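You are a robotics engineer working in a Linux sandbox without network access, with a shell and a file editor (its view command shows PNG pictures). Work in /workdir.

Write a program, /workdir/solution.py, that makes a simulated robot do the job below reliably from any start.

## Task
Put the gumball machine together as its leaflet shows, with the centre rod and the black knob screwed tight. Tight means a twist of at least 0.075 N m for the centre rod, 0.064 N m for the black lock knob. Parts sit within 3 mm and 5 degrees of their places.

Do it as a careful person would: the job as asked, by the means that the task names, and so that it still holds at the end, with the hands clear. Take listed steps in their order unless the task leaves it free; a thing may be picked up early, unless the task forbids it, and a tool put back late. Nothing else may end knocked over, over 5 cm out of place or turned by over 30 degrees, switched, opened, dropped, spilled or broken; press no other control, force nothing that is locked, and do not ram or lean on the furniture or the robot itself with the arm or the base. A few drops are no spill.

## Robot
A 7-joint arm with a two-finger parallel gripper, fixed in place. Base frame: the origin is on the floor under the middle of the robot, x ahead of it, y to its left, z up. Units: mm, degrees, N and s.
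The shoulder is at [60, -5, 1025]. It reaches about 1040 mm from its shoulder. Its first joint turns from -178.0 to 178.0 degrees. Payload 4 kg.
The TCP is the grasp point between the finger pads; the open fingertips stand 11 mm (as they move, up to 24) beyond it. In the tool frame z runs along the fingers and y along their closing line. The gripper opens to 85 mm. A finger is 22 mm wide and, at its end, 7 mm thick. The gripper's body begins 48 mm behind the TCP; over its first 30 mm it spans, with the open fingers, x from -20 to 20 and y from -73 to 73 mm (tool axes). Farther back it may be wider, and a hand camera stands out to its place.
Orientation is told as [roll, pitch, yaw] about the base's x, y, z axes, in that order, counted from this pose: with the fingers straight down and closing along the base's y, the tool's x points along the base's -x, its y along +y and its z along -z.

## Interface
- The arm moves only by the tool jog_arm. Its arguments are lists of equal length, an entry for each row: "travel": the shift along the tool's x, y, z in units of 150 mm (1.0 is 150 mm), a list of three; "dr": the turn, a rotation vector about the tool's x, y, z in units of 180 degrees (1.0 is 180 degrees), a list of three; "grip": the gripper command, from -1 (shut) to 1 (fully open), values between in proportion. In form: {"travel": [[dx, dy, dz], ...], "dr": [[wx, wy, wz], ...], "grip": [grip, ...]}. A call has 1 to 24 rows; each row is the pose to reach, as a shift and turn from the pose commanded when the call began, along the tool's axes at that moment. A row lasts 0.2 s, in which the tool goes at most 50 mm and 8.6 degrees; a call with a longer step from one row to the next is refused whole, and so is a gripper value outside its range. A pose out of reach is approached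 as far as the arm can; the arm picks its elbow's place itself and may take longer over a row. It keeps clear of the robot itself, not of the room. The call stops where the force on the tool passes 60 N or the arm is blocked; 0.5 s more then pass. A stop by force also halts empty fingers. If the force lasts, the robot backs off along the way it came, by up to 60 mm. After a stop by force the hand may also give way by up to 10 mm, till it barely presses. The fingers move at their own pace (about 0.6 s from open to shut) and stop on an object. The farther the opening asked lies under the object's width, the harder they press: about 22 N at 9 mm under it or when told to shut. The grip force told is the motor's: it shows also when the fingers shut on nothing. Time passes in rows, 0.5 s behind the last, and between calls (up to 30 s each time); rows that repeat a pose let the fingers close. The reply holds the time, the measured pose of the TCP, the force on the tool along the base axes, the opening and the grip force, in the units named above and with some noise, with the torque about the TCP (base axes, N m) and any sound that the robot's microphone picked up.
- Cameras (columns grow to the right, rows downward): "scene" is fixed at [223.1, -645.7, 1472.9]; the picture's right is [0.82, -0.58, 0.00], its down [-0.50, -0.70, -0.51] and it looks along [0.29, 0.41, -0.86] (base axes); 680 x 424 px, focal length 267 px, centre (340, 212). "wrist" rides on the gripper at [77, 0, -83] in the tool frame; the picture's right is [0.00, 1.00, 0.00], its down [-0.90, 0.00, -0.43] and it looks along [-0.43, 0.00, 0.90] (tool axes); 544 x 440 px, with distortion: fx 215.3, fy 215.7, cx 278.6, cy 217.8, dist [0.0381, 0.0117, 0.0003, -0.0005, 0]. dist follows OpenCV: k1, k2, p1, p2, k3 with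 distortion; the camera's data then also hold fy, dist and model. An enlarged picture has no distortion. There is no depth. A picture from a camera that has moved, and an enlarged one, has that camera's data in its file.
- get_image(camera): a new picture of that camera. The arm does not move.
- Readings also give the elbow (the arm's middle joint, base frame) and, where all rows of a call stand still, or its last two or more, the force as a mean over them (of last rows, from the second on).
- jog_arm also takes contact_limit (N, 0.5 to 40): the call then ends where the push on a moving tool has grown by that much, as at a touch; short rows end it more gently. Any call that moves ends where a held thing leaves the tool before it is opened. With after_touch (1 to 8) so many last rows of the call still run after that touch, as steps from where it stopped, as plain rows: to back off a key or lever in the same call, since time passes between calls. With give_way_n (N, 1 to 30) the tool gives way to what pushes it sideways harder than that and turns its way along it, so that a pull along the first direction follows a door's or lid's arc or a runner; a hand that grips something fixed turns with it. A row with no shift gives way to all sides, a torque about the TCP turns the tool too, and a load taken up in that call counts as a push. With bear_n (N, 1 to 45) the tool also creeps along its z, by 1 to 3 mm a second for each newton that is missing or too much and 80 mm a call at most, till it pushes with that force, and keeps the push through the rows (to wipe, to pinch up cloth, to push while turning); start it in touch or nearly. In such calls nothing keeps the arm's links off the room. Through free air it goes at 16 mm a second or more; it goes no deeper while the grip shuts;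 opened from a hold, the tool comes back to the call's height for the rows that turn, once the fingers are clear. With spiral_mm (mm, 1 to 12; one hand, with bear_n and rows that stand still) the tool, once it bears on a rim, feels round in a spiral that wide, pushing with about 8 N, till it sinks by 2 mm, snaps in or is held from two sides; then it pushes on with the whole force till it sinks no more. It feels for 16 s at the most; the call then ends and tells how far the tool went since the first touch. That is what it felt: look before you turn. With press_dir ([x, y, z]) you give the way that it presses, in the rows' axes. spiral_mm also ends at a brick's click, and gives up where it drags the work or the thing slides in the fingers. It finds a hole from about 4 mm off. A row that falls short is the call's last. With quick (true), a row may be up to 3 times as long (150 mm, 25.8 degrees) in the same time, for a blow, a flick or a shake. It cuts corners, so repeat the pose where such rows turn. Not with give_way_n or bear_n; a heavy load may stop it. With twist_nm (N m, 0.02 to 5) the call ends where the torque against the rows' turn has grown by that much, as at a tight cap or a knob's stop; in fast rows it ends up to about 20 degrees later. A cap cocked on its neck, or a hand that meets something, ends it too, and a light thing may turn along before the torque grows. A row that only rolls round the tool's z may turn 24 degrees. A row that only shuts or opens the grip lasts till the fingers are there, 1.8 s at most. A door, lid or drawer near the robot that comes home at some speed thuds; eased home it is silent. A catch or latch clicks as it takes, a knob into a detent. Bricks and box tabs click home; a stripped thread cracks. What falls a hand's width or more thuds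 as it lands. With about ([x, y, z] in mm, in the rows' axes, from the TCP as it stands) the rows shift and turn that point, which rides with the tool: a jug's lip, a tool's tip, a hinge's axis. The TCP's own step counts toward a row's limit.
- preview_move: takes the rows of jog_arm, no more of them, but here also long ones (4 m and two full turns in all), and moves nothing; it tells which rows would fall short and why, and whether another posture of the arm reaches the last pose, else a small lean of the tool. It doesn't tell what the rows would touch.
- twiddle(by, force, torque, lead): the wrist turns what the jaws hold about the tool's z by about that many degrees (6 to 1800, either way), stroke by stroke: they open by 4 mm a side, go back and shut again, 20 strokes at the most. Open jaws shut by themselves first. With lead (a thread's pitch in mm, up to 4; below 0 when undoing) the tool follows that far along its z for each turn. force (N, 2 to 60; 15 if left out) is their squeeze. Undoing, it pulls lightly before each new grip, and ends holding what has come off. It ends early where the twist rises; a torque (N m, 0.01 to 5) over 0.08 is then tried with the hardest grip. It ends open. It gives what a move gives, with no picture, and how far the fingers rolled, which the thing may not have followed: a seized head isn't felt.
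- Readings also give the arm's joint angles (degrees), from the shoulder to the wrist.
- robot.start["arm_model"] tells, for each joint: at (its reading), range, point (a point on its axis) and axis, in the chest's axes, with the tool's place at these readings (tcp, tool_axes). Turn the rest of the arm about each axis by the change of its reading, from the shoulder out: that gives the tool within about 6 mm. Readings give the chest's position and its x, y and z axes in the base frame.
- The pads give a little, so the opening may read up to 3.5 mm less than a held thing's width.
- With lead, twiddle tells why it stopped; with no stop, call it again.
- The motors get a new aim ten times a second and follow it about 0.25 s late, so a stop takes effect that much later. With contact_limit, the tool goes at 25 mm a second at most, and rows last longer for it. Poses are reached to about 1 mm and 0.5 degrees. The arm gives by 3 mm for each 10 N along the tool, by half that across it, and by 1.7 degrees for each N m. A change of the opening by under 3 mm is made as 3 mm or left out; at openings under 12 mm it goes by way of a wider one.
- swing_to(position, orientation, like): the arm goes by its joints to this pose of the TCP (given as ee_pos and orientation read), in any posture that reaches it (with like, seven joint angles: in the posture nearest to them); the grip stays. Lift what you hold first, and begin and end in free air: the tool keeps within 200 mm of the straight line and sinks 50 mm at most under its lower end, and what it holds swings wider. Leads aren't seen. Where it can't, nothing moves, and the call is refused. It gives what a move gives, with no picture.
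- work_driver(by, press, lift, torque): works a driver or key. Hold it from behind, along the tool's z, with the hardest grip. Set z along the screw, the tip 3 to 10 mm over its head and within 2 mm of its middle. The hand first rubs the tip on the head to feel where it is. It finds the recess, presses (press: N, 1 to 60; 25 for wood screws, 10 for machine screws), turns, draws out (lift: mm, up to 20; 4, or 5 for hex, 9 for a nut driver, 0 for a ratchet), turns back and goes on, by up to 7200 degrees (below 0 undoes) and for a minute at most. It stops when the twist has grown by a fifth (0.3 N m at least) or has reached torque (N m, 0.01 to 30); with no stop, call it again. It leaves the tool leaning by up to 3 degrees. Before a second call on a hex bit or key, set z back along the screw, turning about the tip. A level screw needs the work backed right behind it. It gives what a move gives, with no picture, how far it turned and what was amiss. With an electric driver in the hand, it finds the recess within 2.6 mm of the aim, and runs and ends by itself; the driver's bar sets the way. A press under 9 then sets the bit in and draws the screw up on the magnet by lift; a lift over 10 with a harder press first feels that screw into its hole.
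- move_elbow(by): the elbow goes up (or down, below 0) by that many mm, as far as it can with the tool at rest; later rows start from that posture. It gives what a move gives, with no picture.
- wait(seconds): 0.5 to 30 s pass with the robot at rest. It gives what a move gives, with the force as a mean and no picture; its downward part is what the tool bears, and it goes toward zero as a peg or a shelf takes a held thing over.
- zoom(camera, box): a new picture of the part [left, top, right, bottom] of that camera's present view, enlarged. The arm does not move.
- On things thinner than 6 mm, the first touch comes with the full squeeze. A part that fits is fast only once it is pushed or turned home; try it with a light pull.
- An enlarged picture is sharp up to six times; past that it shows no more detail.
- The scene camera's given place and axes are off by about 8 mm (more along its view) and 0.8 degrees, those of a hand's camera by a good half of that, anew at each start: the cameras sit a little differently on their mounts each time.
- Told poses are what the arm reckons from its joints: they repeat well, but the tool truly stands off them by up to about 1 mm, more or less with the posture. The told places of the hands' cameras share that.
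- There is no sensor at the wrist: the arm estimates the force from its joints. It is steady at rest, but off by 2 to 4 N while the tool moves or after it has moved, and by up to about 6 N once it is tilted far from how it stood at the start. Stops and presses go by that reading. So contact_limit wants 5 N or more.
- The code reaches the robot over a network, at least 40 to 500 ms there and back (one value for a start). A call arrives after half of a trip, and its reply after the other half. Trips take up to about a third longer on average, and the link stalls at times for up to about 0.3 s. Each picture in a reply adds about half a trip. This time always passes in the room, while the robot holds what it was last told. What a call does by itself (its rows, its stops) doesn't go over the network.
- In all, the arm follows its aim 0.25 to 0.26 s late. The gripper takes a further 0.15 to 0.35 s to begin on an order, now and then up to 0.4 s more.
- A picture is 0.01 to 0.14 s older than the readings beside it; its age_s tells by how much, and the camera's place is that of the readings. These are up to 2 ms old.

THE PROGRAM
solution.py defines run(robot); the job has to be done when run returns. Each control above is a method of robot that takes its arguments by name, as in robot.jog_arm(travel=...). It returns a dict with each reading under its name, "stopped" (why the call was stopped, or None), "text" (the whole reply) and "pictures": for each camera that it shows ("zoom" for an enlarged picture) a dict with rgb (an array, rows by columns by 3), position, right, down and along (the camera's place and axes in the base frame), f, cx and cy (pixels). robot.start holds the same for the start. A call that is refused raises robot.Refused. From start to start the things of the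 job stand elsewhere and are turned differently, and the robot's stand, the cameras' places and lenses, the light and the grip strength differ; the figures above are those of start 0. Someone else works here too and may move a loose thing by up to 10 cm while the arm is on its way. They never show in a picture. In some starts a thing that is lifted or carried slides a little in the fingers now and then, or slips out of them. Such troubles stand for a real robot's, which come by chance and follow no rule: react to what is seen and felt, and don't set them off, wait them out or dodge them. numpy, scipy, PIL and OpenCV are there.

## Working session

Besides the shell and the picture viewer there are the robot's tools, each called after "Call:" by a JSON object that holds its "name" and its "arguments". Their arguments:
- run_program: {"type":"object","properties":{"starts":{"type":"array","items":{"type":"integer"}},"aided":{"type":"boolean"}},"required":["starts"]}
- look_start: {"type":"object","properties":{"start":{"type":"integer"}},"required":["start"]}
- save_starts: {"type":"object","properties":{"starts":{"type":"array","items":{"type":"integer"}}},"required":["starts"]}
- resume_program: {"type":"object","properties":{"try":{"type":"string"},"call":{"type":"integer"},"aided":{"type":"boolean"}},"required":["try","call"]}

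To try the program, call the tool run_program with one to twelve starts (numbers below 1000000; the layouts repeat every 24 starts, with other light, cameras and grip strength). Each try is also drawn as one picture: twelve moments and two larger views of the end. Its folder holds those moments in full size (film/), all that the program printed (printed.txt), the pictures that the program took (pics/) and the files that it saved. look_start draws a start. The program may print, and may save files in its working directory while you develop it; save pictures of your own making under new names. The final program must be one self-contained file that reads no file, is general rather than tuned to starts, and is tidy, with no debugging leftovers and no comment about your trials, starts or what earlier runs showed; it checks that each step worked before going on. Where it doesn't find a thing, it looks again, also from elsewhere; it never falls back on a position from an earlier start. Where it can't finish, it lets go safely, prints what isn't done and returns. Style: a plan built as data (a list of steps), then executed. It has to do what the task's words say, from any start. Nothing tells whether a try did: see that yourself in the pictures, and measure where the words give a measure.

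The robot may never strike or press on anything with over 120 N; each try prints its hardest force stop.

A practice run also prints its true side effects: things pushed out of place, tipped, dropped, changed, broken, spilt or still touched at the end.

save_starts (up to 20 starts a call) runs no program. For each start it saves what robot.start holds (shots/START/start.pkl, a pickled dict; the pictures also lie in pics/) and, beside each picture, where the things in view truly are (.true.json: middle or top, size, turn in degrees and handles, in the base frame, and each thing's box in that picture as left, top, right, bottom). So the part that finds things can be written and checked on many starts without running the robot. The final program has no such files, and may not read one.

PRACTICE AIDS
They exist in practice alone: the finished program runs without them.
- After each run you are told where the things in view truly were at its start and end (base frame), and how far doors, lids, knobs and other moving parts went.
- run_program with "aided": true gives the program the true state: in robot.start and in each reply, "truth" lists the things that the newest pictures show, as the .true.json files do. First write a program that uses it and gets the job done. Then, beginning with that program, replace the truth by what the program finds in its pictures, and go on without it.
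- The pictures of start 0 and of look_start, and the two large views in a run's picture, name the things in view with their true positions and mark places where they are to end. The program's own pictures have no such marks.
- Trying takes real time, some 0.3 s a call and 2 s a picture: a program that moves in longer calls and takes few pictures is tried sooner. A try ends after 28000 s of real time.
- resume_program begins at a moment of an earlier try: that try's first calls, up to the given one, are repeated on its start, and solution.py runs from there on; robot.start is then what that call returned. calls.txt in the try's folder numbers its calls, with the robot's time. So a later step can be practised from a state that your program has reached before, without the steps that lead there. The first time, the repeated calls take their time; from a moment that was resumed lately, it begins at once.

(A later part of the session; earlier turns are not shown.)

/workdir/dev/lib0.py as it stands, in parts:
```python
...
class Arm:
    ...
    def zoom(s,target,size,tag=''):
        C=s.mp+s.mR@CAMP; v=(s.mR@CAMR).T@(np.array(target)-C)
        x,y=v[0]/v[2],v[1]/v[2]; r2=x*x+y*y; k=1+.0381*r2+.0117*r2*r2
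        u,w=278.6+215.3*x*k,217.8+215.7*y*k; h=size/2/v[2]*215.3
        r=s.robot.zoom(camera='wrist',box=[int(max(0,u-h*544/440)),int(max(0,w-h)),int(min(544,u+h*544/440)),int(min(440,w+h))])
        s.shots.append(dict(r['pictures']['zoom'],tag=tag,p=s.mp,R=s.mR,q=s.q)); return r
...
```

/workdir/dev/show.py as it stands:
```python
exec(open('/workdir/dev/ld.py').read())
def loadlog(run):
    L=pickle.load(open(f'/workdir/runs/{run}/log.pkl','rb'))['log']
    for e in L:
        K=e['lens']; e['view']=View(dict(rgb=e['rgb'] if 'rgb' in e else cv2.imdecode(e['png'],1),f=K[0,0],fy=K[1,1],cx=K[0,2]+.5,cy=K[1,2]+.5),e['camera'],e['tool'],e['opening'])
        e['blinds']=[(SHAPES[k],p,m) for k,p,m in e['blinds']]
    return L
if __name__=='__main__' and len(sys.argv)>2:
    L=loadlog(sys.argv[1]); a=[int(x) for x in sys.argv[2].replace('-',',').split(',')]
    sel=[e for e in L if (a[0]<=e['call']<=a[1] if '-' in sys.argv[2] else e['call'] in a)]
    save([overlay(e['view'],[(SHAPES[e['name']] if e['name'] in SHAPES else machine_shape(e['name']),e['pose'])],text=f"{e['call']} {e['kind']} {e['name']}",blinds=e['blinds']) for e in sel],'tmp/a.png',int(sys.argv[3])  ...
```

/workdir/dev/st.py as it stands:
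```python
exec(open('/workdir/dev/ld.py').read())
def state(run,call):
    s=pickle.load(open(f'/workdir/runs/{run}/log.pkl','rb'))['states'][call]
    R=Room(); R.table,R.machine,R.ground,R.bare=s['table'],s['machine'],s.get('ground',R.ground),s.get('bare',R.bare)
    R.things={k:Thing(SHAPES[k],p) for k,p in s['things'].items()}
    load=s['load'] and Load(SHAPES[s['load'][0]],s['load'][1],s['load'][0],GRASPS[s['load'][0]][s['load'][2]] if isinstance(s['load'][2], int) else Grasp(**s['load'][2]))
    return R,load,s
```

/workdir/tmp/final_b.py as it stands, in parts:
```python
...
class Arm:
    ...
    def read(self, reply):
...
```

```bash
cd /workdir; cat src/j_assembly.py; cat src/e_room.py
```

```text
# -------------------------------------------------------------------------------- assembly

ATTEMPTS = 12
NUDGES = ((0, 0), (0, -1.2), (1.2, 0), (-1.2, 0), (0, 1.2))


class Assembler(Handler):
    """Carries out the steps of the plan."""

    def measure_body(self):
        self.find_body()
        self.calibrate()

    def find_parts(self):
        self.find_furnishings()
        self.survey([name for name in PLAINEST_FIRST if name not in self.room.things])
        for name in ("centre rod", "globe"):
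            self.find(name)

    def take_stock(self, wanted=None):
        """Sets aside a load that is of no use, and looks for what has got lost."""
        if self.load and (self.load.name != wanted or self.load.doubts > 1):
            self.set_aside(self.load.name)
        for name in PLAINEST_FIRST:
            if name not in self.room.things and not self.load:
                self.find(name)

    def station_body(self):
        """Sees to it that the body stands where all of its seats can be reached."""
        self.take_stock()
        planner, body = self.planner, self.room.things["body"]
        say("workability", planner.workability(body.pose))  # DEV
        for _ in range(10 * (planner.workability(body.pose) > 7)):
            move = planner.shoving()
            if move is None or planner.workability(body.pose) < planner.workability(move.stops[-1]) + 1:
                break
            say("shove", move.cost, place_of(move.stops[-1] - body.pose), yaw_of(move.stops[-1]), move.stops[1][2, 3] - self.room.table)  # DEV
            if not self.make_way(move, "body"):
                self.shove_body(move)
        if planner.workability(body.pose) == np.inf:
            raise Setback("there is no room to work on the body")
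        for name in filter(planner.walled_in, planner.movable()):
            self.set_aside(name)

    def fetch(self, step):
        """Picks up a step's part in a way in which it can be seated."""
        for _ in range(6):
            move = self.planner.fetching(step, self.planner.movable())
            if move is None:
                self.set_aside(step.part)
            elif not self.make_way(move, step.part):
                say("grasp", move.cost, "roll", roll_of(move.ghosts[0].pose), "tilt", 180 - lean_of(move.grasp.hand))  # DEV
                return self.pick(step.part, move.grasp)
        raise Setback(f"there is no way to take the {step.part}")

    def approach(self, step):
        """Brings the part over its seat; gives the seat's pose as it is seen from there."""
        load, things = self.load, self.room.things
        move = self.planner.seating(step, self.present_hold())
        if move is None:
            self.set_aside(step.part)
            raise Setback(f"the {step.part} cannot be seated as it is held")
        seat, mark = move.stops[0], things[step.onto]
        if step.part in FRONT_PARTS:
            mouth, reach = np.array(step.seat) + Z * step.entry, 45
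        else:
            mouth, reach = Z * mark.shape.high[2], 60 if step.onto == "hopper" else 20
            seat[:2, 3] = apply(mark.pose, mouth)[:2]
        over = raised(seat @ inverse(load.pose), step.entry + OVER_ENTRY)
        back = toward(facing_of(over)) * -(load.shape.high[0] + 12) * (step.part != "globe")
        self.travel(*(shift(back * share + Z * up) @ over for share in (1, 0.5) for up in (0, 25)), over)
        seat = shift(self.line_up(step.onto, mouth, reach)) @ seat
        self.travel(raised(seat @ inverse(load.pose), step.entry + OVER_ENTRY - 3))
        self.check_load()
        return seat

    def lower(self, step, seat):
        """Lowers the part into its seat, or until its thread holds it, feeling about if it catches."""
        arm, front = self.arm, step.part in FRONT_PARTS

        def over(height):
            funnel = Y * -1.3 * (front and height > step.entry - 4)
            offset = np.array([*nudge, 0]) * (height > step.entry - 4) + funnel + Z * height
            return seat @ shift(offset) @ inverse(self.load.pose)

        def height():
            return self.held().pose[2, 3] - seat[2, 3]

        for nudge in NUDGES:
            arm.trim(over(step.entry + 3))
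            for level, stride in ((step.entry - 3, 1.2), (step.entry - 9, 1.5), (4, 4), (-2, 1.2)):
                if level < height() and arm.feel(over(level), stride):
                    break
            say("down to", height(), "force", arm.force)  # DEV
            if not front:
                self.check_load()
            rest = inverse(seat) @ self.held().pose
            aside, spin = length(rest[:2, 3]), abs(wrap(yaw_of(rest), self.load.shape.period or 1))
            if (height() < step.entry - 0.8 and aside < 2) if step.twist else (height() < 2 and (front or spin < 2.5)):
                return
            lowest = arm.pose
            if arm.feel(raised(lowest, step.entry + 6 - height()), 2, limit=10) and arm.holds:
                say("SHOW held back", arm.force)  # DEV
                return arm.move(lowest, stride=2)
            self.check_load()
        raise Setback(f"the {step.part} catches")

    def square_up(self, step):
        """Takes a new hold, along its axis, of a part that stands on its thread."""
        if self.load:
            self.let_go()
            self.room.assume_seated(step)
            self.find(step.part)
            if not self.sits_right(step):
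                raise Setback(f"the {step.part} does not stand on its thread")
        part = self.room.things[step.part]
        part.pose = standing(place_of(part.pose))
        takes = [take for take in self.planner.taking(step.part, part.pose)
                 if take.grasp.seats and take.grasp.tilt(part.pose) < 1]
        if not takes:
            raise Setback(f"the {step.part} cannot be taken along its axis")
        self.hold(step.part, takes[0].grasp)

    def screw(self, step):
        """Turns the part to twice the twist that is asked for, and checks that this took the whole thread."""
        load = self.load
        if not load or lean_of(load.pose) < 175 or length(place_of(load.pose @ load.grasp.hand)) > 5 or self.has_slid():
            self.square_up(step)
        seat = self.room.seat(step)
        height, gone, tight = min(self.held().pose[2, 3] - seat[2, 3], THREAD), 0.0, False
        for _ in range(6):
            if not tight and gone < THREAD + 3:
                angle, tight = self.arm.twiddle(by=1080, force=15, torque=2 * step.twist, lead=PITCH)
                gone += angle / 360 * PITCH
        left = height - gone  # DEV
        say("screwed", tight, left, self.arm.joints)  # DEV
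        self.arm.unwind()
        if not tight or gone < height - 2.5:
            self.lift_off(step)
            raise Setback(f"the {step.part} did not come tight in its place")
        self.load.pose = inverse(self.arm.pose) @ seat
        self.let_go()

    def sits_right(self, step):
        """Whether the part rests in its place or, if it is to be screwed on, anywhere on its thread."""
        part = self.room.things[step.part]
        rest = inverse(self.room.seat(step)) @ part.pose
        off = apply(rest, part.shape.centre) - part.shape.centre
        off[2] -= np.clip(off[2], 0, THREAD * bool(step.twist))
        if length(off) < 20: say("rests", off, lean_of(rest), wrap(yaw_of(rest), part.shape.period or 1))  # DEV
        return length(off) < 3.2 and max(lean_of(rest), abs(wrap(yaw_of(rest), part.shape.period or 1))) < 4.5

    def inspect(self, step):
        """Makes sure that the part rests in its place."""
        part = self.room.things[step.part]
        aside = np.clip(roll_of(self.arm.pose), -90, 90) * (step.part in FRONT_PARTS)
        for _ in range(2):
            if not self.sight(step.part, self.look_twice(part, part.shape.radius + 100, aside), 2):
                break
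            if self.sits_right(step):
                return
            self.check_machine()
        raise Setback(f"the {step.part} does not sit right")

    def assemble(self, step):
        """Puts a part in its place; one that is screwed on is checked by feel, any other by sight."""
        say("==", step.part)  # DEV
        self.take_stock(step.part)
        if not self.load:
            if "hopper" not in self.room.machine:
                self.station_body()
            self.find(step.part)
            if not self.sits_right(step):
                self.fetch(step)
        if self.load:
            self.lower(step, self.approach(step))
        if step.twist:
            self.screw(step)
        elif self.load:
            self.let_go()
            self.inspect(step)
        self.room.machine.append(step.part)
        self.planner.wedged.clear()

    def withdraw(self):
        """Puts down what is still held, and takes the hand well away."""
        if self.load and not self.persist(partial(self.set_aside, self.load.name)) and self.load:
            self.arm.feel(raised(self.arm.pose, self.room.table - self.held().bottom), 4)
            self.let_go()
        self.travel(home(bearing(place_of(self.arm.pose) - SHOULDER)))

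    def persist(self, action):
        """Does something, and tries again after a setback, refusal or fault; tells whether it was done."""
        used = 0
        while used < ATTEMPTS:
            try:
                if used:
                    self.recover(room=3 + 3 * used)
                action()
                return True
            except Exception as setback:
                say("SETBACK", setback)  # DEV
                if not isinstance(setback, Setback): say("SHOW EXCEPTION", repr(setback), traceback.format_exc())  # DEV
                print(f"Setback: {setback}.")
                used += getattr(setback, "attempts", 1)
        return False


def run(robot):
    assembler = Assembler(robot)
    plan = [("measure the body", assembler.measure_body),
            ("find the parts", assembler.find_parts),
            ("make room around the body", assembler.station_body),
            *((f"fit the {step.part}", partial(assembler.assemble, step)) for step in PLAN)]
    while plan and assembler.persist(plan[0][1]):
        plan.pop(0)
    assembler.persist(assembler.withdraw)
    print("Not done: " + "; ".join(name for name, _ in plan) + "." if plan else "The machine is put together.")
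# ------------------------------------------------------------------------------------ room

TRAYS = ("first tray", "second tray")
FURNISHINGS = (*TRAYS, "leaflet")
FRONT_PARTS = ("chute", "coin mechanism")
SCREWED = ("centre rod", "knob")
IN_HOLDERS = (*FRONT_PARTS, "centre rod")
PLAINEST_FIRST = ("hopper", "lid", "dosing wheel", "brush plate", "coin mechanism", "globe", "chute", "knob",
                  "centre rod")
PITCH, THREAD = 1.25, 7.5
TRAY_FLOOR = 4
FRONT_SAG = 7           # by which a front part leans forward when it stands free
GRID = 6
TIGHT, AMPLE = 1.5, 8
SIDESTEPS = [0 * Z] + [toward(angle) * step for step in (40, 110) for angle in range(0, 360, 60)]


def askew(name, pose):
    return lean_of(pose) > (10 if name in FRONT_PARTS else 3.5)


class Room:
    """What is known to stand on the table, and the ways past it."""

    def __init__(self):
        self.table = 740.0              # a common height, until the camera has measured it
        self.things = {}
        self.machine = ["body"]         # the things that have been put together
        self.lost = {}                  # where each missing thing was last known to be
        self.ground = np.zeros((0, 3))  # places on the trays and between them
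        self.bare = np.zeros(0)         # how far around each of them nothing unknown lies

    def others(self, *names):
        return [thing for name, thing in self.things.items() if name not in names]

    def blinds(self, *names):
        return [(thing.shape, thing.pose, 0.0) for thing in self.others(*names, "globe", *FURNISHINGS)]

    def trays(self):
        return [self.things[name] for name in TRAYS if name in self.things]

    def floor_under(self, places):
        in_tray = np.any([np.zeros(len(places)), *(tray.covers(places) for tray in self.trays())], 0)
        return self.table + TRAY_FLOOR * in_tray

    def lose(self, name):
        self.lost[name] = self.things.pop(name).middle

    def seat(self, step):
        return self.things["body"].pose @ shift(step.seat)

    def assume_seated(self, step):
        """Notes, for the camera to bear out, that a part stands in its seat or on its thread."""
        part = self.things[step.part]
        part.pose = standing(place_of(self.seat(step)) + Z * THREAD * bool(step.twist), yaw_of(part.pose))

    def on_machine(self, pose):
        return pose[2, 3] > self.table + 9 and length((pose - self.things["body"].pose)[:2, 3]) < 55

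    def move_machine(self, pose):
        step = pose @ inverse(self.things["body"].pose)
        for name in self.machine:
            self.things[name].pose = step @ self.things[name].pose

    def refit(self, name, pose, views, spread=5.0):
        """Fits a thing that rests near a pose to the views that show it; its height takes two of them."""
        shape = SHAPES[name]
        if name in FURNISHINGS:
            return fit(shape, pose, views, (3 * spread, 3 * spread, 0, 0, 0, spread), self.blinds(name))
        views = [view for view in views if view.shows(view.project(apply(pose, shape.centre)))]
        depth = float(len(views) > 1)
        if askew(name, pose):
            return fit(shape, pose, views, spread * np.array([1, 1, depth, depth, depth, 1]), self.blinds(name))
        pitch = 2 * spread * depth * (name in FRONT_PARTS and not self.on_machine(pose))
        yaw = 1.4 * spread * bool(shape.period)
        rise = THREAD if name in SCREWED and self.on_machine(pose) else min(spread, 4)
        return fit(shape, pose, views, (spread, spread, rise * depth, pitch, 0, yaw), self.blinds(name),
                   axes=pose @ shift(shape.centre), give=(spread, spread, 2 * depth, max(pitch, 0.2), 0.2, yaw))

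    def locate(self, name, views):
        """Searches views for a thing, wherever it lies; tells whether it was found."""
        shape = SHAPES[name]
        large = name == "body" or name in FURNISHINGS
        rest = shift(Z * (self.table + (0 if large else 8 if name == "centre rod" else 2.5)))
        taken = self.others(name) if large else self.others(name, *TRAYS)
        guesses = [guess for view in views for guess in scan(shape, rest, view, taken, coarse=name in FURNISHINGS)]
        poses = [pose for _, pose in distinct(shape, guesses, 6)]
        if shape.disc:
            poses = [best_turned(shape, self.refit(name, pose, views).pose, views, 8) for pose in poses[:2]]
        fits = [self.refit(name, pose, views) for pose in poses]
        fits = [found for found in fits if found.seen > 0.4 and found.support > shape.faint + 0.02
                and all(Thing(shape, found.pose).room_to(thing, 0) > -3.4 for thing in taken)]

        def likelihood(found):
            away = length(place_of(found.pose - self.things["body"].pose))
            return found.support ** 2 * found.merit * np.exp(-away / 300) if name in FURNISHINGS else found.support

        if fits:
            self.things[name] = Thing(shape, max(fits, key=likelihood).pose)
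        return bool(fits)

    def fit_fallen(self, name, views, level, hints=()):
        """The best fit, if any, of a part that lies on a level in any attitude; the first view is from above."""
        shape, blinds, on_machine = SHAPES[name], self.blinds(name), level > self.table
        taken = [] if on_machine else self.others(name, *TRAYS)
        loose = self.others(*self.machine, *FURNISHINGS)
        leaflets = [thing for thing in taken if thing.shape is SHAPES["leaflet"]]

        def raised_best(pose):
            back = views[0].eye - apply(pose, shape.centre)
            return max((judge(shape, shift(back * up / back[2]) @ pose, views, blinds, 9) for up in (-2, 4, 10, 17)),
                       key=lambda found: found.support)

        def may_touch(part, thing):
            """A loose thing may have been nudged out of its known place by the fall."""
            return part.room_to(thing, 0) > -3.4 or thing in loose and not thing.covers(part.middle[None]).any()

        def possible(part):
            if on_machine:
                borne = any(part.room_to(self.things[under], 6) < 5 for under in self.machine)
                return borne and -4 < part.bottom - level < 35
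            near = [thing for thing in taken + self.trays() if part.room_to(thing, 4) < 3]
            return (-4 < part.bottom - level < (35 if near else 16 if name == "centre rod" else 8)
                    and all(may_touch(part, thing) for thing in near)
                    and all(part.room_to(leaflet, 12) > 11 for leaflet in leaflets))

        def credit(found):
            part = Thing(shape, found.pose)
            sunk = max(self.floor_under(part.middle[None])[0] - part.bottom - 1, 0)
            return found.merit * np.exp(-(sunk / 3) ** 2)

        def improved(poses, spread):
            poses = [best_turned(shape, pose, views, 8, blinds) if shape.disc else pose for pose in poses]
            fits = [fit(shape, pose, views, (spread,) * 3 + (2.5 * spread,) * 3, blinds) for pose in poses]
            return sorted((found for found in fits if possible(Thing(shape, found.pose))), key=credit, reverse=True)

        rests = [raised(rest, level + up) for rest in shape.attitudes() for up in ((2, 17) if on_machine else (2,))]
        guesses = [guess for rest in rests
                   for guess in scan(shape.lying(rest), rest, views[0], taken, 2 + 100 // len(rests), coarse=True)]
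        fits = [raised_best(pose) for _, pose in sorted(guesses, key=lambda guess: -guess[0])[:120]]
        fits = improved([*hints, *(found.pose for found in sorted(fits, key=lambda found: -found.support)[:16])], 5)
        twins = [found.pose @ turn(axis * 180, shape.solids[0, :3]) for found in fits[:2] for axis in (X, Y, Z)]
        fits = improved([found.pose for found in fits[:5]] + twins, 3)
        return max(fits + improved([found.pose for found in fits[:2]], 1.5), key=credit, default=None)

    def map_ground(self, views):
        """Lays a grid over the space between the known things, and notes how bare it looks."""
        outline = np.vstack([thing.points[:, :2] for thing in self.others("leaflet")])
        (x0, y0), (x1, y1) = outline.min(0) - GRID, outline.max(0) + GRID
        grid = np.mgrid[x0:x1:GRID, y0:y1:GRID, self.table:self.table + 1]
        places = grid.reshape(3, -1).T
        places[:, 2] = self.floor_under(places)
        bare = np.min([view.busy(places, 3) for view in views], 0) < 0.22
        for thing in self.others(*IN_HOLDERS, *FURNISHINGS):
            bare |= thing.covers(places, 12)
        bare &= Delaunay(outline).find_simplex(places[:, :2]) >= 0
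        self.ground, self.bare = places, distance_transform_edt(bare.reshape(grid.shape[1:3])).ravel() * GRID

    def crowding(self, ghosts, ignored, yielding=()):
        """What it costs that things pass so near to others; infinite if one that stays is in the way."""
        cost = 0.0
        for name, thing in self.things.items():
            room = AMPLE if name in ignored else min(ghost.room_to(thing, AMPLE) for ghost in ghosts)
            if room < TIGHT and name not in yielding:
                return np.inf
            cost += 10 if room < TIGHT else (AMPLE - room) / 3
        return cost

    def clearance(self, movers, pose, cap):
        """The least room that things riding with a pose have to all others and to the table."""
        movers = [Thing(mover.shape, pose @ mover.pose) for mover in movers]
        return min([cap] + [mover.bottom - self.table for mover in movers]
                   + [mover.room_to(thing, cap) for mover in movers for thing in self.others()])

    def route(self, start, goal, movers):
        """Poses that lead to a goal clear of all things, as low as will do."""
        ends = [(place_of(end), self.clearance(movers, end, 16) - 1.5) for end in (start, goal)]

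        def free(a, b):
            return all(reachable(pose, 6) and self.clearance(movers, pose, 16)
                       > min(most, *(room + slope * length(place_of(pose) - place) for place, room in ends))
                       for pose in path(a, b, 12, 8))

        def way_up(end, level):
            tops = (drawn_in(shift(offset) @ raised(end, max(level - end[2, 3], 0))) for offset in SIDESTEPS)
            return next(([top] for top in tops if free(end, top)), None)

        for most, slope in ((14, 0.1), (3, 0.0)):
            if free(start, goal):
                return [goal]
            for level in np.arange(min(start[2, 3], goal[2, 3]) + 25, self.table + 420, 25):
                first = way_up(start, level)
                last = first and way_up(goal, level)
                if last and free(*first, *last):
                    return [*first, *last, goal]
        return None
```

View /workdir/runs/048_start69/film.png

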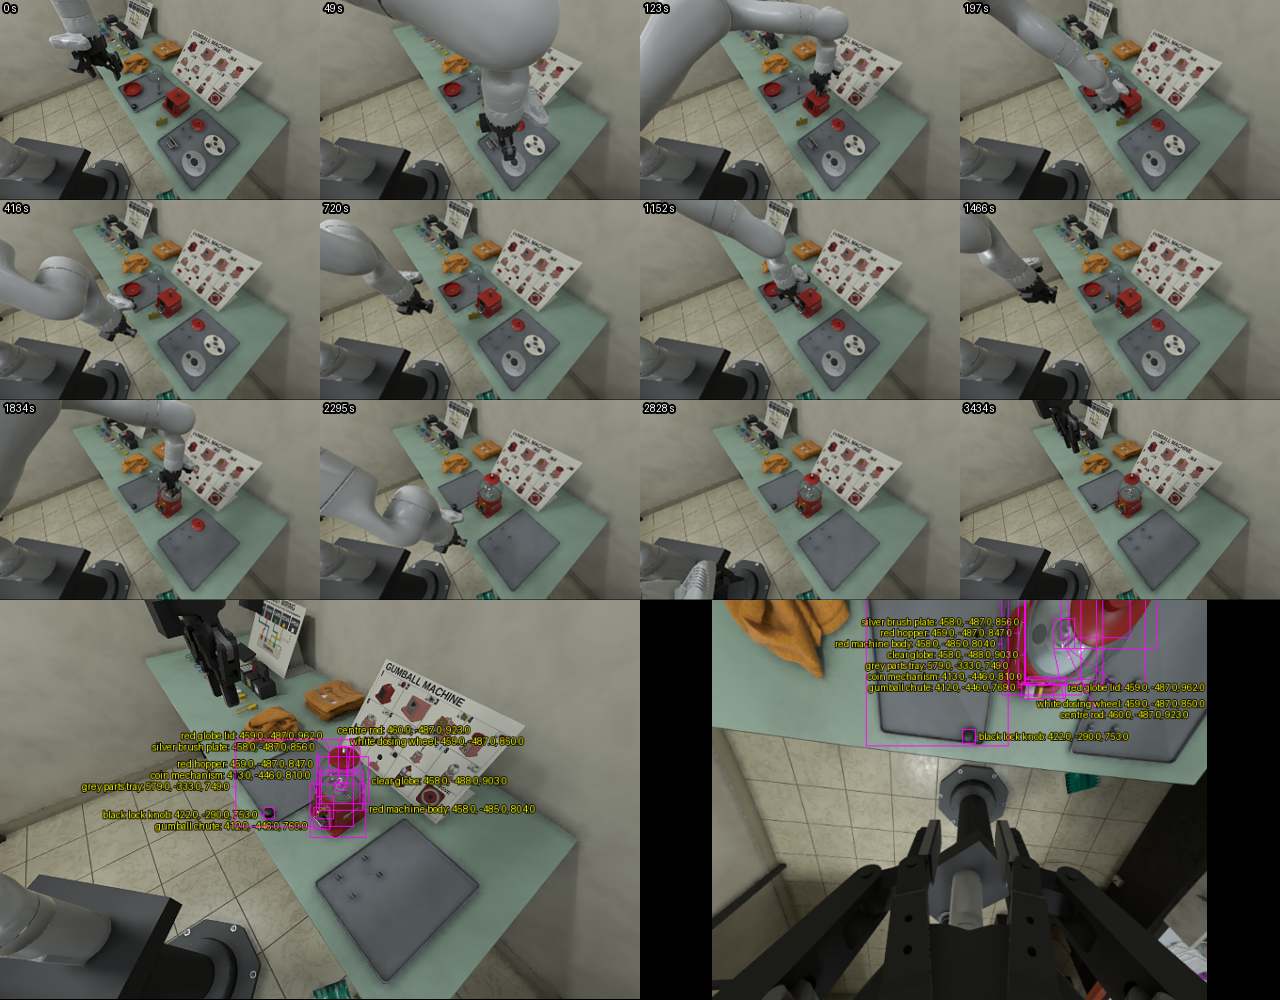

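```bash
cd /workdir; cat runs/048_start69/printed.txt; ls runs/048_start69/pics | wc -l; cat dev/vw.py; sed -n 1,12p runs/048_start69/calls.txt; python - <<'E'
import json,glob,numpy as np
fs=sorted(glob.glob('/workdir/runs/048_start69/pics/*zoom.json'))
print(len(fs)); print(open(fs[0]).read()[:700])
for f in fs:
    d=json.load(open(f)); p=np.array(d['position']); a=np.array(d['along'])
    t=(744-p[2])/a[2]; q=p+a*t
    print(f.split('/')[-1][:4], np.round(q[:2]).astype(int), int(p[2]), end=' | ')
E
```

```text
Setback: the fingers did not get hold of the knob.
Setback: the knob was not found.
Setback: the knob was not found.
Setback: the knob was not found.
Not done: fit the knob.
1026
exec(open('/workdir/dev/st.py').read().replace("exec(open('/workdir/dev/ld.py').read())","exec(open('/workdir/dev/show.py').read().split('if __name__')[0])"))
def _pic(run,call):
    calls=[int(l.split()[0]) for l in open(f'/workdir/runs/{run}/calls.txt') if l.split()[-1]=='zoom']
    if call not in calls: return None
    f=sorted(glob.glob(f'/workdir/runs/{run}/pics/*_zoom.json'),key=lambda f:int(f.split('/')[-1].split('_')[0]))[calls.index(call)]
    d=json.load(open(f)); d['rgb']=cv2.imread(f[:-4]+'png')[...,::-1].copy(); return d
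def views_of(run,a,b,opening=85):
    D=pickle.load(open(f'/workdir/runs/{run}/log.pkl','rb')); e=D['log'][0]; mount=list(D['states'].values())[0]['mount']
    told=inverse(e['tool'])@camera_pose(_pic(run,e['call'])); out=[]
    for c in range(a,b+1):
        p=_pic(run,c)
        if p:
            tool=camera_pose(p)@inverse(told); v=View(p,tool@mount,tool,opening); v.call=c; out.append(v)
    return out
1 0.1 s get_image
2 8.4 s swing_to
3 10.3 s jog_arm
4 10.4 s zoom
5 13.5 s jog_arm
6 13.7 s zoom
7 17.0 s jog_arm
8 17.1 s zoom
9 20.1 s jog_arm
10 20.2 s zoom
11 21.5 s move_elbow
12 24.5 s jog_arm
510
{"position": [475.3, -534.0, 1132.3], "right": [-0.7916, -0.6111, -0.0008], "down": [-0.5821, 0.7538, 0.3046], "along": [-0.1856, 0.2416, -0.9525], "f": 394.5, "cx": 272.6, "cy": 317.6, "age_s": 0.024}
005_ [ 400 -436] 1132 | 008_ [ 410 -454] 1027 | 010_ [ 546 -479] 1026 | 013_ [ 478 -494] 1023 | 016_ [ 436 -491] 1049 | 019_ [ 428 -529] 1022 | 023_ [ 394 -591] 1025 | 026_ [ 444 -498] 1132 | 028_ [ 370 -403] 1149 | 031_ [ 192 -506] 1064 | 034_ [ 286 -620] 1064 | 037_ [ 283 -327] 1065 | 039_ [ 459 -517] 1064 | 042_ [ 560 -345] 1065 | 044_ [ 455 -241] 1064 | 047_ [ 245 -296] 1059 | 049_ [ 350 -432] 1058 | 051_ [ 453 -567] 1058 | 054_ [ 455 -431] 981 | 056_ [ 551 -320] 979 | 060_ [ 599 -404] 967 | 062_ [ 676 -276] 969 | 066_ [ 450 -492] 996 | 083_ [ 476 -428] 1035 | 086_ [ 410 -431] 1046 | 089_ [ 403 -495] 1035 | 093_ [ 293 -450] 938 | 095_ [ 151 -498] 937 | 099_ [ 247 -524] 922 | 1000 [ 325 -332] 926 | 1002 [ 505 -263] 946 | 1004 [ 557 -188] 926 | 1006 [ 462 -346] 926 | 1008 [ 437 -157] 947 | 1010 [479 -76] 926 | 1012 [ 406 -245] 926 | 1014 [ 281 -190] 1045 | 1016 [ 427 -103] 926 | 1019 [ 324 -277] 926 | 1022 [ 226 -278] 1006 | 1026 [ 382 -244] 926 | 1029 [ 226 -371] 925 |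 1032 [ 325 -360] 945 | 1034 [ 400 -310] 926 | 1036 [ 252 -418] 925 | 1038 [ 447 -367] 945 | 1040 [ 515 -305] 926 | 1042 [ 387 -364] 925 | 1045 [ 194 -512] 1064 | 1047 [ 291 -624] 1065 | 1049 [ 285 -331] 1065 | 1051 [ 463 -521] 1063 | 1053 [ 561 -347] 1064 | 1055 [ 458 -243] 1065 | 1057 [  88 -407] 947 | 1059 [ 181 -407] 926 | 1061 [  -4 -418] 925 | 1063 [ 255 -293] 1058 | 1066 [ 362 -425] 1059 | 1069 [ 451 -582] 1058 | 1072 [ 381 -262] 946 | 1074 [ 446 -194] 926 | 1076 [ 328 -335] 925 | 1078 [ 141 -340] 1059 | 1080 [ 198 -502] 1058 | 1082 [ 253 -662] 1057 | 1084 [ 344 -209] 1060 | 1087 [ 490 -294] 1058 | 108_ [ 252 -528] 906 | 1090 [ 634 -383] 1058 | 1093 [  21 -345] 1059 | 1095 [  18 -519] 1059 | 1097 [  15 -688] 1058 | 1099 [ 400 -101] 1057 | 1101 [ 564 -131] 1058 | 1103 [ 732 -162] 1059 | 1105 [ 623 -268] 947 | 1107 [ 668 -189] 925 | 1109 [ 589 -352] 925 | 110_ [ 384 -419] 977 | 1111 [ 586 -151] 946 | 1113 [619 -65] 925 | 1115 [ 566 -241] 926 | 1117 [495 -68] 945 | 1119 [515  24] 926 | 1121 [ 485 -158] 926 | 1123 [368 -77] 1005 | 1126 [455  56] 926 | 1128 [ 434 -144] 926 | 1131 [ 186 -365] 945 | 1134 [ 274 -340] 926 | 1137 [ 100 -398] 925 | 1139 [ 272 -458] 946 | 113_ [ 418 -448] 975 | 1141 [ 292 -405] 925 | 1143 [ 191 -500] 924 | 1145 [ 367 -526] 962 | 1147 [ 394 -393] 1017 | 1149 [ 316 -550] 925 | 1152 [ 538 -416] 1094 | 1154 [ 579 -410] 926 | 1156 [ 451 -612] 1016 | 1158 [ 595 -386] 946 | 1160 [ 653 -314] 926 | 1162 [ 535 -390] 926 | 1171 [ 415 -171] 1057 | 1173 [ 302 -309] 1058 | 1175 [ 379 -257] 945 | 1177 [ 442 -190] 925 | 1179 [ 324 -331] 925 | 1181 [ 507 -264] 947 | 1183 [ 557 -188] 925 | 1185 [ 462 -345] 926 | 1187 [ 439 -158] 946 | 1189 [478 -76] 925 | 1191 [ 406 -244] 926 | 1193 [ 282 -192] 1046 | 1196 [ 426 -103] 926 | 1198 [ 325 -277] 925 | 1201 [ 225 -279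] 1006 | 1203 [ 382 -243] 925 | 1206 [ 225 -371] 925 | 1209 [ 324 -360] 946 | 1211 [ 401 -311] 926 | 1213 [ 252 -417] 925 | 1216 [ 447 -367] 945 | 1218 [ 514 -304] 926 | 1220 [ 387 -363] 925 | 1222 [ 194 -512] 1065 | 1224 [ 290 -623] 1063 | 1226 [ 287 -331] 1063 | 1228 [ 462 -522] 1064 | 1230 [ 561 -347] 1065 | 1232 [ 457 -243] 1065 | 1234 [  87 -408] 947 | 1236 [ 181 -409] 926 | 1238 [  -3 -418] 925 | 1240 [ 254 -294] 1059 | 1242 [ 362 -423] 1059 | 1244 [ 451 -582] 1058 | 1246 [ 385 -257] 946 | 1248 [ 446 -191] 925 | 1250 [ 329 -332] 926 | 1252 [ 143 -342] 1058 | 1255 [ 198 -500] 1058 | 1258 [ 256 -661] 1060 | 1260 [ 344 -210] 1056 | 1263 [ 489 -295] 1058 | 1266 [ 636 -381] 1058 | 1268 [  20 -349] 1058 | 126_ [ 327 -471] 943 | 1270 [  18 -518] 1059 | 1272 [  16 -688] 1059 | 1274 [398 -99] 1060 | 1277 [ 565 -131] 1058 | 1280 [ 731 -163] 1057 | 1282 [ 625 -268] 946 | 1284 [ 669 -188] 926 | 1286 [ 587 -352] 925 | 1288 [ 588 -151] 946 | 128_ [ 424 -358] 944 | 1290 [619 -65] 926 | 1292 [ 566 -241] 925 | 1294 [495 -66] 946 | 1296 [516  23] 926 | 1298 [ 485 -157] 925 | 1301 [369 -78] 1006 | 1304 [455  56] 926 | 1307 [ 433 -144] 925 | 1310 [ 186 -365] 945 | 1313 [ 274 -340] 925 | 1316 [ 100 -398] 926 | 1318 [ 272 -459] 945 | 131_ [ 390 -382] 937 | 1321 [ 293 -405] 926 | 1323 [ 191 -501] 925 | 1325 [ 368 -525] 961 | 1327 [ 393 -394] 1016 | 1329 [ 316 -550] 925 | 1331 [ 538 -416] 1096 | 1334 [ 580 -409] 925 | 1336 [ 450 -612] 1015 | 1338 [ 595 -386] 946 | 133_ [ 261 -461] 939 | 1340 [ 653 -315] 926 | 1342 [ 535 -389] 926 | 135_ [ 384 -350] 1057 | 137_ [ 233 -440] 1056 | 139_ [ 345 -370] 964 | 142_ [ 428 -315] 943 | 144_ [ 267 -433] 942 | 147_ [ 322 -415] 963 | 149_ [ 409 -368] 942 | 151_ [ 239 -471] 943 | 154_ [ 342 -366] 986 | 156_ [ 423 -309] 965 | 158_ [ 265 -428] 964 | 161_ [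 444 -422] 964 | 163_ [ 521 -359] 943 | 165_ [ 380 -412] 942 | 169_ [ 376 -312] 964 | 171_ [ 451 -245] 942 | 173_ [ 309 -385] 942 | 176_ [ 339 -363] 988 | 178_ [ 422 -307] 966 | 180_ [ 263 -427] 966 | 183_ [ 234 -335] 965 | 185_ [ 343 -253] 943 | 188_ [ 173 -359] 941 | 191_ [ 203 -409] 964 | 194_ [ 298 -382] 942 | 197_ [ 110 -446] 943 | 200_ [ 265 -521] 963 | 202_ [ 291 -465] 942 | 204_ [ 174 -562] 942 | 207_ [ 387 -527] 964 | 209_ [ 399 -453] 970 | 211_ [ 304 -583] 940 | 214_ [ 194 -512] 1064 | 216_ [ 289 -624] 1064 | 218_ [ 284 -332] 1064 | 220_ [ 462 -521] 1064 | 222_ [ 564 -348] 1065 | 224_ [ 457 -243] 1065 | 226_ [ 340 -371] 964 | 228_ [ 426 -313] 943 | 230_ [ 266 -433] 940 | 233_ [ 255 -293] 1058 | 235_ [ 362 -425] 1058 | 237_ [ 469 -555] 1058 | 239_ [ 142 -339] 1060 | 241_ [ 199 -501] 1058 | 243_ [ 253 -662] 1058 | 245_ [ 344 -210] 1059 | 248_ [ 489 -296] 1058 | 251_ [ 635 -382] 1058 | 253_ [  21 -348] 1058 | 256_ [  19 -518] 1059 | 258_ [  17 -688] 1059 | 260_ [ 398 -101] 1055 | 263_ [ 566 -130] 1059 | 266_ [ 732 -162] 1058 | 268_ [ 558 -426] 965 | 270_ [ 632 -343] 969 | 272_ [ 551 -563] 942 | 275_ [ 520 -307] 963 | 277_ [ 582 -228] 942 | 279_ [ 458 -316] 942 | 282_ [ 429 -218] 964 | 284_ [ 485 -136] 942 | 286_ [ 381 -307] 941 | 289_ [ 291 -219] 994 | 292_ [ 435 -139] 943 | 295_ [ 309 -318] 941 | 298_ [  79 -296] 1024 | 300_ [ 246 -337] 942 | 304_ [  33 -385] 941 | 307_ [  96 -405] 964 | 310_ [ 195 -402] 942 | 313_ [  -2 -419] 942 | 316_ [ 127 -530] 964 | 318_ [ 227 -523] 943 | 320_ [  29 -547] 943 | 322_ [ 212 -624] 963 | 324_ [ 310 -605] 943 | 326_ [ 117 -652] 941 | 329_ [ 330 -660] 965 | 331_ [ 425 -628] 943 | 333_ [ 240 -700] 942 | 335_ [ 447 -632] 964 | 337_ [ 534 -584] 942 | 339_ [ 364 -687] 942 | 342_ [ 531 -545] 965 | 344_ [ 611 -485] 943 | 346_ [ 459 -613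] 941 | 348_ [ 289 -418] 937 | 350_ [ 408 -327] 936 | 353_ [ 364 -410] 916 | 361_ [ 365 -418] 913 | 365_ [ 501 -365] 915 | 374_ [ 410 -381] 942 | 376_ [ 505 -265] 942 | 378_ [ 490 -238] 1057 | 380_ [ 377 -371] 1058 | 382_ [ 453 -317] 963 | 384_ [ 520 -245] 942 | 386_ [ 393 -399] 943 | 388_ [ 452 -318] 964 | 390_ [ 520 -247] 942 | 393_ [ 390 -398] 942 | 395_ [ 578 -326] 964 | 397_ [ 636 -244] 943 | 399_ [ 514 -333] 941 | 402_ [ 510 -219] 964 | 404_ [ 560 -131] 942 | 407_ [ 470 -308] 941 | 409_ [ 383 -211] 964 | 411_ [ 443 -132] 943 | 413_ [ 331 -297] 941 | 415_ [ 328 -310] 965 | 417_ [ 407 -252] 941 | 419_ [ 255 -380] 942 | 422_ [ 396 -422] 964 | 424_ [ 476 -366] 942 | 426_ [ 319 -487] 942 | 428_ [ 516 -427] 979 | 430_ [ 517 -366] 942 | 432_ [ 501 -570] 955 | 435_ [ 195 -512] 1065 | 437_ [ 290 -624] 1063 | 439_ [ 286 -331] 1065 | 441_ [ 462 -520] 1063 | 443_ [ 562 -347] 1065 | 445_ [ 456 -243] 1064 | 447_ [ 256 -294] 1058 | 449_ [ 363 -424] 1058 | 451_ [ 469 -555] 1058 | 453_ [ 451 -320] 964 | 455_ [ 519 -248] 942 | 457_ [ 392 -401] 941 | 459_ [ 142 -339] 1058 | 461_ [ 198 -501] 1058 | 463_ [ 254 -661] 1059 | 465_ [ 343 -210] 1058 | 467_ [ 489 -295] 1058 | 470_ [ 635 -382] 1058 | 472_ [ 447 -315] 964 | 474_ [ 515 -244] 942 | 476_ [ 387 -396] 941 | 478_ [  19 -347] 1058 | 480_ [  19 -518] 1059 | 482_ [  16 -688] 1060 | 484_ [ 399 -101] 1058 | 487_ [ 565 -131] 1059 | 490_ [ 732 -162] 1058 | 492_ [ 722 -302] 965 | 494_ [ 748 -244] 943 | 496_ [ 642 -428] 968 | 499_ [ 660 -211] 964 | 501_ [ 698 -119] 942 | 503_ [ 599 -235] 943 | 505_ [ 567 -125] 964 | 507_ [596 -30] 942 | 509_ [ 547 -223] 941 | 511_ [442 -92] 964 | 513_ [471   3] 941 | 515_ [ 423 -190] 942 | 518_ [ 305 -158] 1024 | 521_ [437 -49] 943 | 524_ [ 350 -249] 942 | 527_ [ 193 -332] 963 | 529_ [ 353 -324] 943 | 532_ [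 159 -427] 942 | 535_ [ 255 -427] 965 | 537_ [ 347 -392] 942 | 539_ [ 166 -472] 941 | 542_ [ 342 -520] 965 | 544_ [ 360 -461] 943 | 546_ [ 258 -572] 941 | 548_ [ 441 -591] 964 | 550_ [ 584 -547] 943 | 553_ [ 384 -620] 941 | 555_ [ 581 -530] 964 | 557_ [ 656 -465] 942 | 559_ [ 512 -603] 942 | 561_ [ 666 -446] 964 | 563_ [ 735 -342] 996 | 565_ [ 610 -529] 943 | 569_ [ 498 -360] 939 | 577_ [ 501 -367] 914 | 580_ [ 384 -419] 983 | 582_ [ 417 -449] 980 | 595_ [ 321 -468] 985 | 597_ [ 416 -352] 985 | 599_ [ 467 -292] 929 | 601_ [ 536 -159] 930 | 604_ [ 524 -293] 896 | 612_ [ 526 -294] 888 | 614_ [ 356 -420] 994 | 616_ [ 395 -480] 991 | 625_ [ 405 -495] 950 | 630_ [ 360 -486] 1021 | 632_ [ 477 -393] 1022 | 634_ [ 327 -653] 928 | 636_ [ 181 -692] 927 | 639_ [ 274 -733] 904 | 647_ [ 277 -733] 903 | 649_ [ 435 -414] 1009 | 651_ [ 454 -473] 1006 | 660_ [ 457 -482] 968 | 664_ [ 361 -485] 1024 | 666_ [ 477 -392] 1025 | 668_ [ 242 -564] 926 | 670_ [  96 -591] 926 | 673_ [ 187 -630] 886 | 681_ [ 187 -632] 885 | 683_ [ 404 -401] 990 | 685_ [ 439 -455] 987 | 695_ [ 445 -464] 961 | 699_ [ 358 -483] 1030 | 701_ [ 475 -389] 1032 | 703_ [ 462 -368] 982 | 705_ [ 553 -319] 982 | 708_ [ 504 -412] 996 | 714_ [ 534 -411] 940 | 716_ [ 414 -414] 1046 | 718_ [ 425 -432] 1043 | 725_ [ 429 -437] 1030 | 735_ [ 596 -401] 970 | 737_ [ 675 -274] 971 | 740_ [ 684 -363] 985 | 748_ [ 686 -364] 989 | 751_ [ 432 -444] 1212 | 753_ [ 434 -442] 1210 | 763_ [ 449 -472] 1068 | 767_ [ 351 -478] 1078 | 769_ [ 469 -384] 1079 | 771_ [ 350 -559] 928 | 773_ [ 270 -634] 930 | 776_ [ 368 -657] 908 | 784_ [ 370 -658] 911 | 786_ [ 404 -401] 1134 | 788_ [ 431 -441] 1130 | 797_ [ 439 -454] 1087 | 802_ [ 345 -467] 1136 | 804_ [ 464 -375] 1138 | 806_ [ 342 -321] 918 | 808_ [ 435 -205] 919 | 811_ [ 429 -282] 888 | 819_ [ 414 -173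] 1058 | 821_ [ 302 -307] 1057 | 823_ [ 380 -258] 945 | 825_ [ 443 -190] 926 | 827_ [ 325 -331] 925 | 829_ [ 506 -264] 945 | 831_ [ 557 -189] 926 | 833_ [ 462 -344] 925 | 835_ [ 437 -158] 946 | 837_ [478 -75] 925 | 839_ [ 406 -245] 925 | 841_ [ 282 -190] 1046 | 844_ [ 426 -103] 926 | 846_ [ 324 -276] 926 | 849_ [ 226 -278] 1007 | 851_ [ 381 -244] 925 | 854_ [ 225 -371] 926 | 858_ [ 324 -359] 946 | 861_ [ 401 -311] 926 | 864_ [ 252 -418] 925 | 866_ [ 448 -366] 945 | 868_ [ 514 -305] 927 | 870_ [ 388 -362] 925 | 872_ [ 194 -513] 1065 | 874_ [ 291 -622] 1064 | 876_ [ 287 -333] 1064 | 878_ [ 461 -523] 1063 | 880_ [ 562 -347] 1063 | 882_ [ 457 -245] 1065 | 884_ [  89 -408] 947 | 886_ [ 181 -408] 926 | 888_ [  -2 -420] 925 | 890_ [ 255 -292] 1058 | 892_ [ 361 -423] 1057 | 894_ [ 453 -582] 1058 | 896_ [ 383 -258] 946 | 898_ [ 445 -191] 926 | 900_ [ 328 -332] 926 | 902_ [ 143 -341] 1059 | 905_ [ 198 -502] 1059 | 908_ [ 255 -662] 1058 | 910_ [ 341 -208] 1058 | 913_ [ 490 -295] 1060 | 916_ [ 635 -381] 1058 | 919_ [  20 -346] 1059 | 921_ [  18 -518] 1058 | 923_ [  17 -688] 1059 | 925_ [ 398 -100] 1058 | 928_ [ 565 -132] 1058 | 931_ [ 731 -163] 1058 | 933_ [ 624 -268] 946 | 935_ [ 669 -188] 926 | 937_ [ 588 -352] 924 | 939_ [ 588 -151] 947 | 941_ [619 -65] 926 | 943_ [ 566 -241] 925 | 945_ [495 -66] 947 | 947_ [515  23] 925 | 949_ [ 483 -157] 925 | 951_ [370 -78] 1006 | 954_ [454  57] 926 | 957_ [ 435 -144] 925 | 960_ [ 186 -365] 946 | 962_ [ 274 -341] 925 | 964_ [ 100 -397] 926 | 966_ [ 272 -459] 946 | 968_ [ 293 -405] 927 | 970_ [ 190 -500] 925 | 972_ [ 369 -525] 961 | 975_ [ 394 -393] 1017 | 977_ [ 316 -550] 924 | 979_ [ 540 -416] 1096 | 981_ [ 578 -411] 926 | 983_ [ 451 -612] 1016 | 985_ [ 594 -385] 946 | 987_ [ 652 -314] 925 | 989_ [ 535 -390] 926 | 992_ [ 415 -171] 1058 | 994_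 [ 301 -308] 1057 | 996_ [ 381 -257] 945 | 998_ [ 442 -191] 926 | 
```

```bash
cd /workdir; cat > dev/sheet.py <<'E'
import sys,cv2,numpy as np,glob,os
run=sys.argv[1]; out=sys.argv[2]; cols=int(sys.argv[3]); w=int(sys.argv[4]); ims=[]
for n in sys.argv[5:]:
    f=glob.glob(f'/workdir/runs/{run}/pics/{int(n):03d}_*.png')[0]
    im=cv2.imread(f); im=cv2.resize(im,(w,w),interpolation=cv2.INTER_AREA)
    cv2.putText(im,n,(4,16),0,0.55,(0,255,255),2); ims.append(im)
while len(ims)%cols: ims.append(ims[0]*0)
cv2.imwrite(out,np.vstack([np.hstack(ims[i:i+cols]) for i in range(0,len(ims),cols)]))
E
python dev/sheet.py 048_start69 tmp/a.png 5 310 31 37 42 44 47 126 128 131 133 139 348 350 353 361 365 374 376 382 569 577; python dev/sheet.py 048_start69 tmp/b.png 3 480 806 808 811 819 823 825; cat src/i_handling.py
```

```text
# -------------------------------------------------------------------------------- handling

class Handler(Looker):
    """Takes hold of things and puts them down."""

    def __init__(self, robot):
        super().__init__(robot)
        self.planner = Planner(self.room)
        self.misses = 0         # how often in a row the machine did not show clearly from over it

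    def close_view(self, thing):
        return self.view(thing.middle, 1.25 * thing.shape.radius + 93)

    def take(self, name, grasp):
        """Closes the fingers on a thing, after a last look at it."""
        arm, thing = self.arm, self.room.things[name]
        rise = grasp.rise(thing.shape)
        arm.open_to(grasp.opening)
        self.travel(grasp.over(thing.pose, rise))
        if name == "body":
            self.line_up("body", Z * 129, 20)
        elif not self.sight(name, [self.close_view(thing)], 3):
            raise Setback(f"the {name} is not where it was")
        goal = thing.pose @ grasp.hand
        arm.trim(grasp.over(thing.pose, rise - HOVER + 6))
        blocked = arm.feel(goal, 3) and place_of(arm.pose - goal) @ thing.pose[:3, :3] @ grasp.way > 1.5
        if not blocked:
            arm.open_to(0)
        say("closed", arm.opening - grasp.width, "off", place_of(arm.pose) - place_of(goal), blocked)  # DEV
        if blocked or abs(arm.opening - grasp.width) > 3:
            arm.open_to(grasp.opening)
            arm.feel(grasp.over(thing.pose, rise), 5, limit=15)
            if not blocked and name not in self.room.machine:
                self.room.lose(name)
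            raise Setback(f"the fingers did not get hold of the {name}")

    def hold(self, name, grasp):
        with self.planner.trying(self.room.things[name].pose @ grasp.hand):
            self.take(name, grasp)
        part = self.room.things.pop(name)
        self.load = Load(part.shape, inverse(self.arm.pose) @ part.pose, name, grasp)

    def pick(self, name, grasp):
        """Takes a part and lifts it clear, the higher if it slides on the way."""
        self.hold(name, grasp)
        if self.room.on_machine(self.held().pose):
            self.lift_off(step_for(name))
        else:
            self.arm.move(raised(self.arm.pose, 30), stride=6)
        level = self.held().bottom
        self.check_load()
        if self.held().bottom < level - 4:
            self.arm.move(raised(self.arm.pose, level - self.held().bottom), stride=6)

    def lift_off(self, step):
        """Takes the held part back off the machine, without lifting the machine."""
        arm, start = self.arm, self.arm.pose
        for _ in range(4 * bool(step.twist)):
            arm.twiddle(by=-1080, force=40, lead=-PITCH)
            if arm.holds:
                break
            arm.unwind()
        arm.open_to(0)
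        top = self.room.seat(step)[2, 3] + step.entry + OVER_ENTRY
        if arm.feel(raised(arm.pose, max(top - self.held().pose[2, 3], 10)), 3, limit=10) and arm.holds:
            arm.move(shift(place_of(start - arm.pose)) @ arm.pose, stride=3)
            self.let_go()
            self.room.assume_seated(step)
            raise Setback(f"the {step.part} is stuck")
        if step.twist:
            arm.unwind()

    def has_slid(self):
        """Whether the fingers have come onto a narrower or wider place of their load."""
        return abs(self.arm.opening - self.load.grasp.width) > 3

    def check_load(self):
        """Measures how the part sits in the fingers."""
        arm, load, part = self.arm, self.load, self.held()
        view = self.close_view(part)
        found = fit_held(load.shape, part.pose, view, self.room.blinds(), self.has_slid())
        log("held", load.name, found, part.pose, view, blinds=self.room.blinds())  # DEV
        if not arm.holds or found.support < 0.85 * load.shape.faint:
            load.doubts += 1
            raise Setback(f"the {load.name} is not in the fingers as it was")
        load.pose, load.doubts = inverse(arm.pose) @ found.pose, 0

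    def let_go(self):
        arm, load, part = self.arm, self.load, self.held()
        self.room.things[load.name] = part
        self.load = None
        arm.open_to(load.grasp.opening)
        way = part.pose[:3, :3] @ load.grasp.way
        clear = shift(way * (load.grasp.rise(load.shape) - HOVER + 4)) @ arm.pose
        arm.move(clear, drawn_in(raised(clear, HOVER)), stride=10)

    def put_down(self, spot):
        load = self.load

        def over(height):
            return raised(spot @ inverse(load.pose), height)

        with self.planner.trying(over(0)):
            self.travel(over(40 if load.doubts else 25))
        if not load.doubts:
            self.check_load()
            self.arm.trim(over(20))
        self.arm.feel(over(-1.5), 2)
        self.let_go()
        if load.doubts or 10 < lean_of(spot) < 60:
            self.room.lose(load.name)

    def present_hold(self):
        return [Move(0.0, replace(self.load.grasp, hand=inverse(self.load.pose)), [], [])]

    def set_aside(self, name, keep_clear=()):
        """Puts a part, from the table or from the fingers, where it is out of the way and easy to take."""
        planner = self.planner
        if self.load:
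            putting_down = planner.righting if self.load.grasp.slanting else planner.parking
            move = putting_down(name, self.present_hold(), keep_clear)
        else:
            self.find(name)
            move = planner.setting_aside(name, keep_clear)
            if move is None and not keep_clear:
                move = planner.setting_aside(name, (), planner.movable())
                if move and self.make_way(move, name):
                    return
        if move is None:
            planner.failed, planner.wedged = [], [*planner.wedged, name] if keep_clear else []
            raise Setback(f"the {name} cannot be set aside")
        say("aside", name, place_of(move.stops[0]), move.grasp.seats, "lean", lean_of(move.stops[0]), "w", move.grasp.width, "tilts", move.grasp.tilt(self.held().pose if self.load else self.room.things[name].pose), move.grasp.tilt(move.stops[0]), "cost", move.cost)  # DEV
        if not self.load:
            self.pick(name, move.grasp)
        self.put_down(move.stops[0])
        self.find(name)

    def make_way(self, move, name):
        """Sets aside a part that is in the way of a move; tells whether there was one."""
        blockers = self.planner.in_the_way(move, name)
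        if blockers:
            self.set_aside(blockers[0], move.ghosts)
        return bool(blockers)

    def shove_body(self, move):
        """Slides the body by its post, with a part of its weight taken up, and turns it just off the table."""
        arm, room = self.arm, self.room
        with self.planner.trying(room.things["body"].pose @ move.grasp.hand):
            self.take("body", move.grasp)
        in_hand = inverse(arm.pose) @ room.things["body"].pose
        try:
            slid, *turning, goal = (stop @ inverse(in_hand) for stop in move.stops)
            arm.move(raised(arm.pose, 3), raised(slid, 3), stride=5)
            say("slid", place_of(arm.pose) - place_of(slid), arm.force)  # DEV
            arm.move(*(raised(pose, 8) for pose in (slid, *turning)), stride=3)
            say("shoved", place_of(arm.pose @ in_hand) - place_of(move.stops[-1]), arm.force)  # DEV
        finally:
            rest = arm.pose @ in_hand
            rest = standing([*rest[:2, 3], room.table], yaw_of(rest))
            arm.move(rest @ inverse(in_hand), stride=2)
            arm.open_to(move.grasp.opening)
            room.move_machine(rest)
            arm.move(raised(arm.pose, move.grasp.rise(SHAPES["body"])), stride=10)
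        self.check_machine()

    def line_up(self, name, point, reach):
        """Measures, from the edges around a point of it, how far a thing of the machine is off its known place."""
        mark, blinds = self.room.things[name], self.room.blinds(name)
        view = self.view(apply(mark.pose, point), 90 + reach)
        found = fit(mark.shape.around(point, reach), mark.pose, [view], (3, 3, 0, 0, 0, 0), blinds)
        log("mark", name, found, mark.pose, view, blinds=blinds)  # DEV
        if found.seen < 0.3:
            known = place_of(mark.pose).copy()
            self.check_machine()
            return place_of(mark.pose) - known
        if found.support < 0.28 - 0.06 * self.misses:
            self.misses += 1
            self.find_machine()
            raise Setback("the machine was not seen where it was")
        self.misses = 0
        return place_of(found.pose) - place_of(mark.pose)

    def write_off(self):
        """Notes that the load has left the fingers; over the machine it may well stand in its place."""
        room, name, part = self.room, self.load.name, self.held()
        room.things[name], self.load = part, None
        if room.on_machine(part.pose):
            room.assume_seated(step_for(name))
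        else:
            room.lose(name)

    def recover(self, room):
        """Finds out whether the load is still held, and gets the hand clear; a load that is stuck is let go."""
        if self.load:
            self.arm.open_to(0)
            if not self.arm.holds:
                self.write_off()
        start = self.arm.pose
        if not self.get_clear(room) and self.load and self.room.on_machine(self.held().pose):
            self.arm.move(start, stride=3)
            self.let_go()
```

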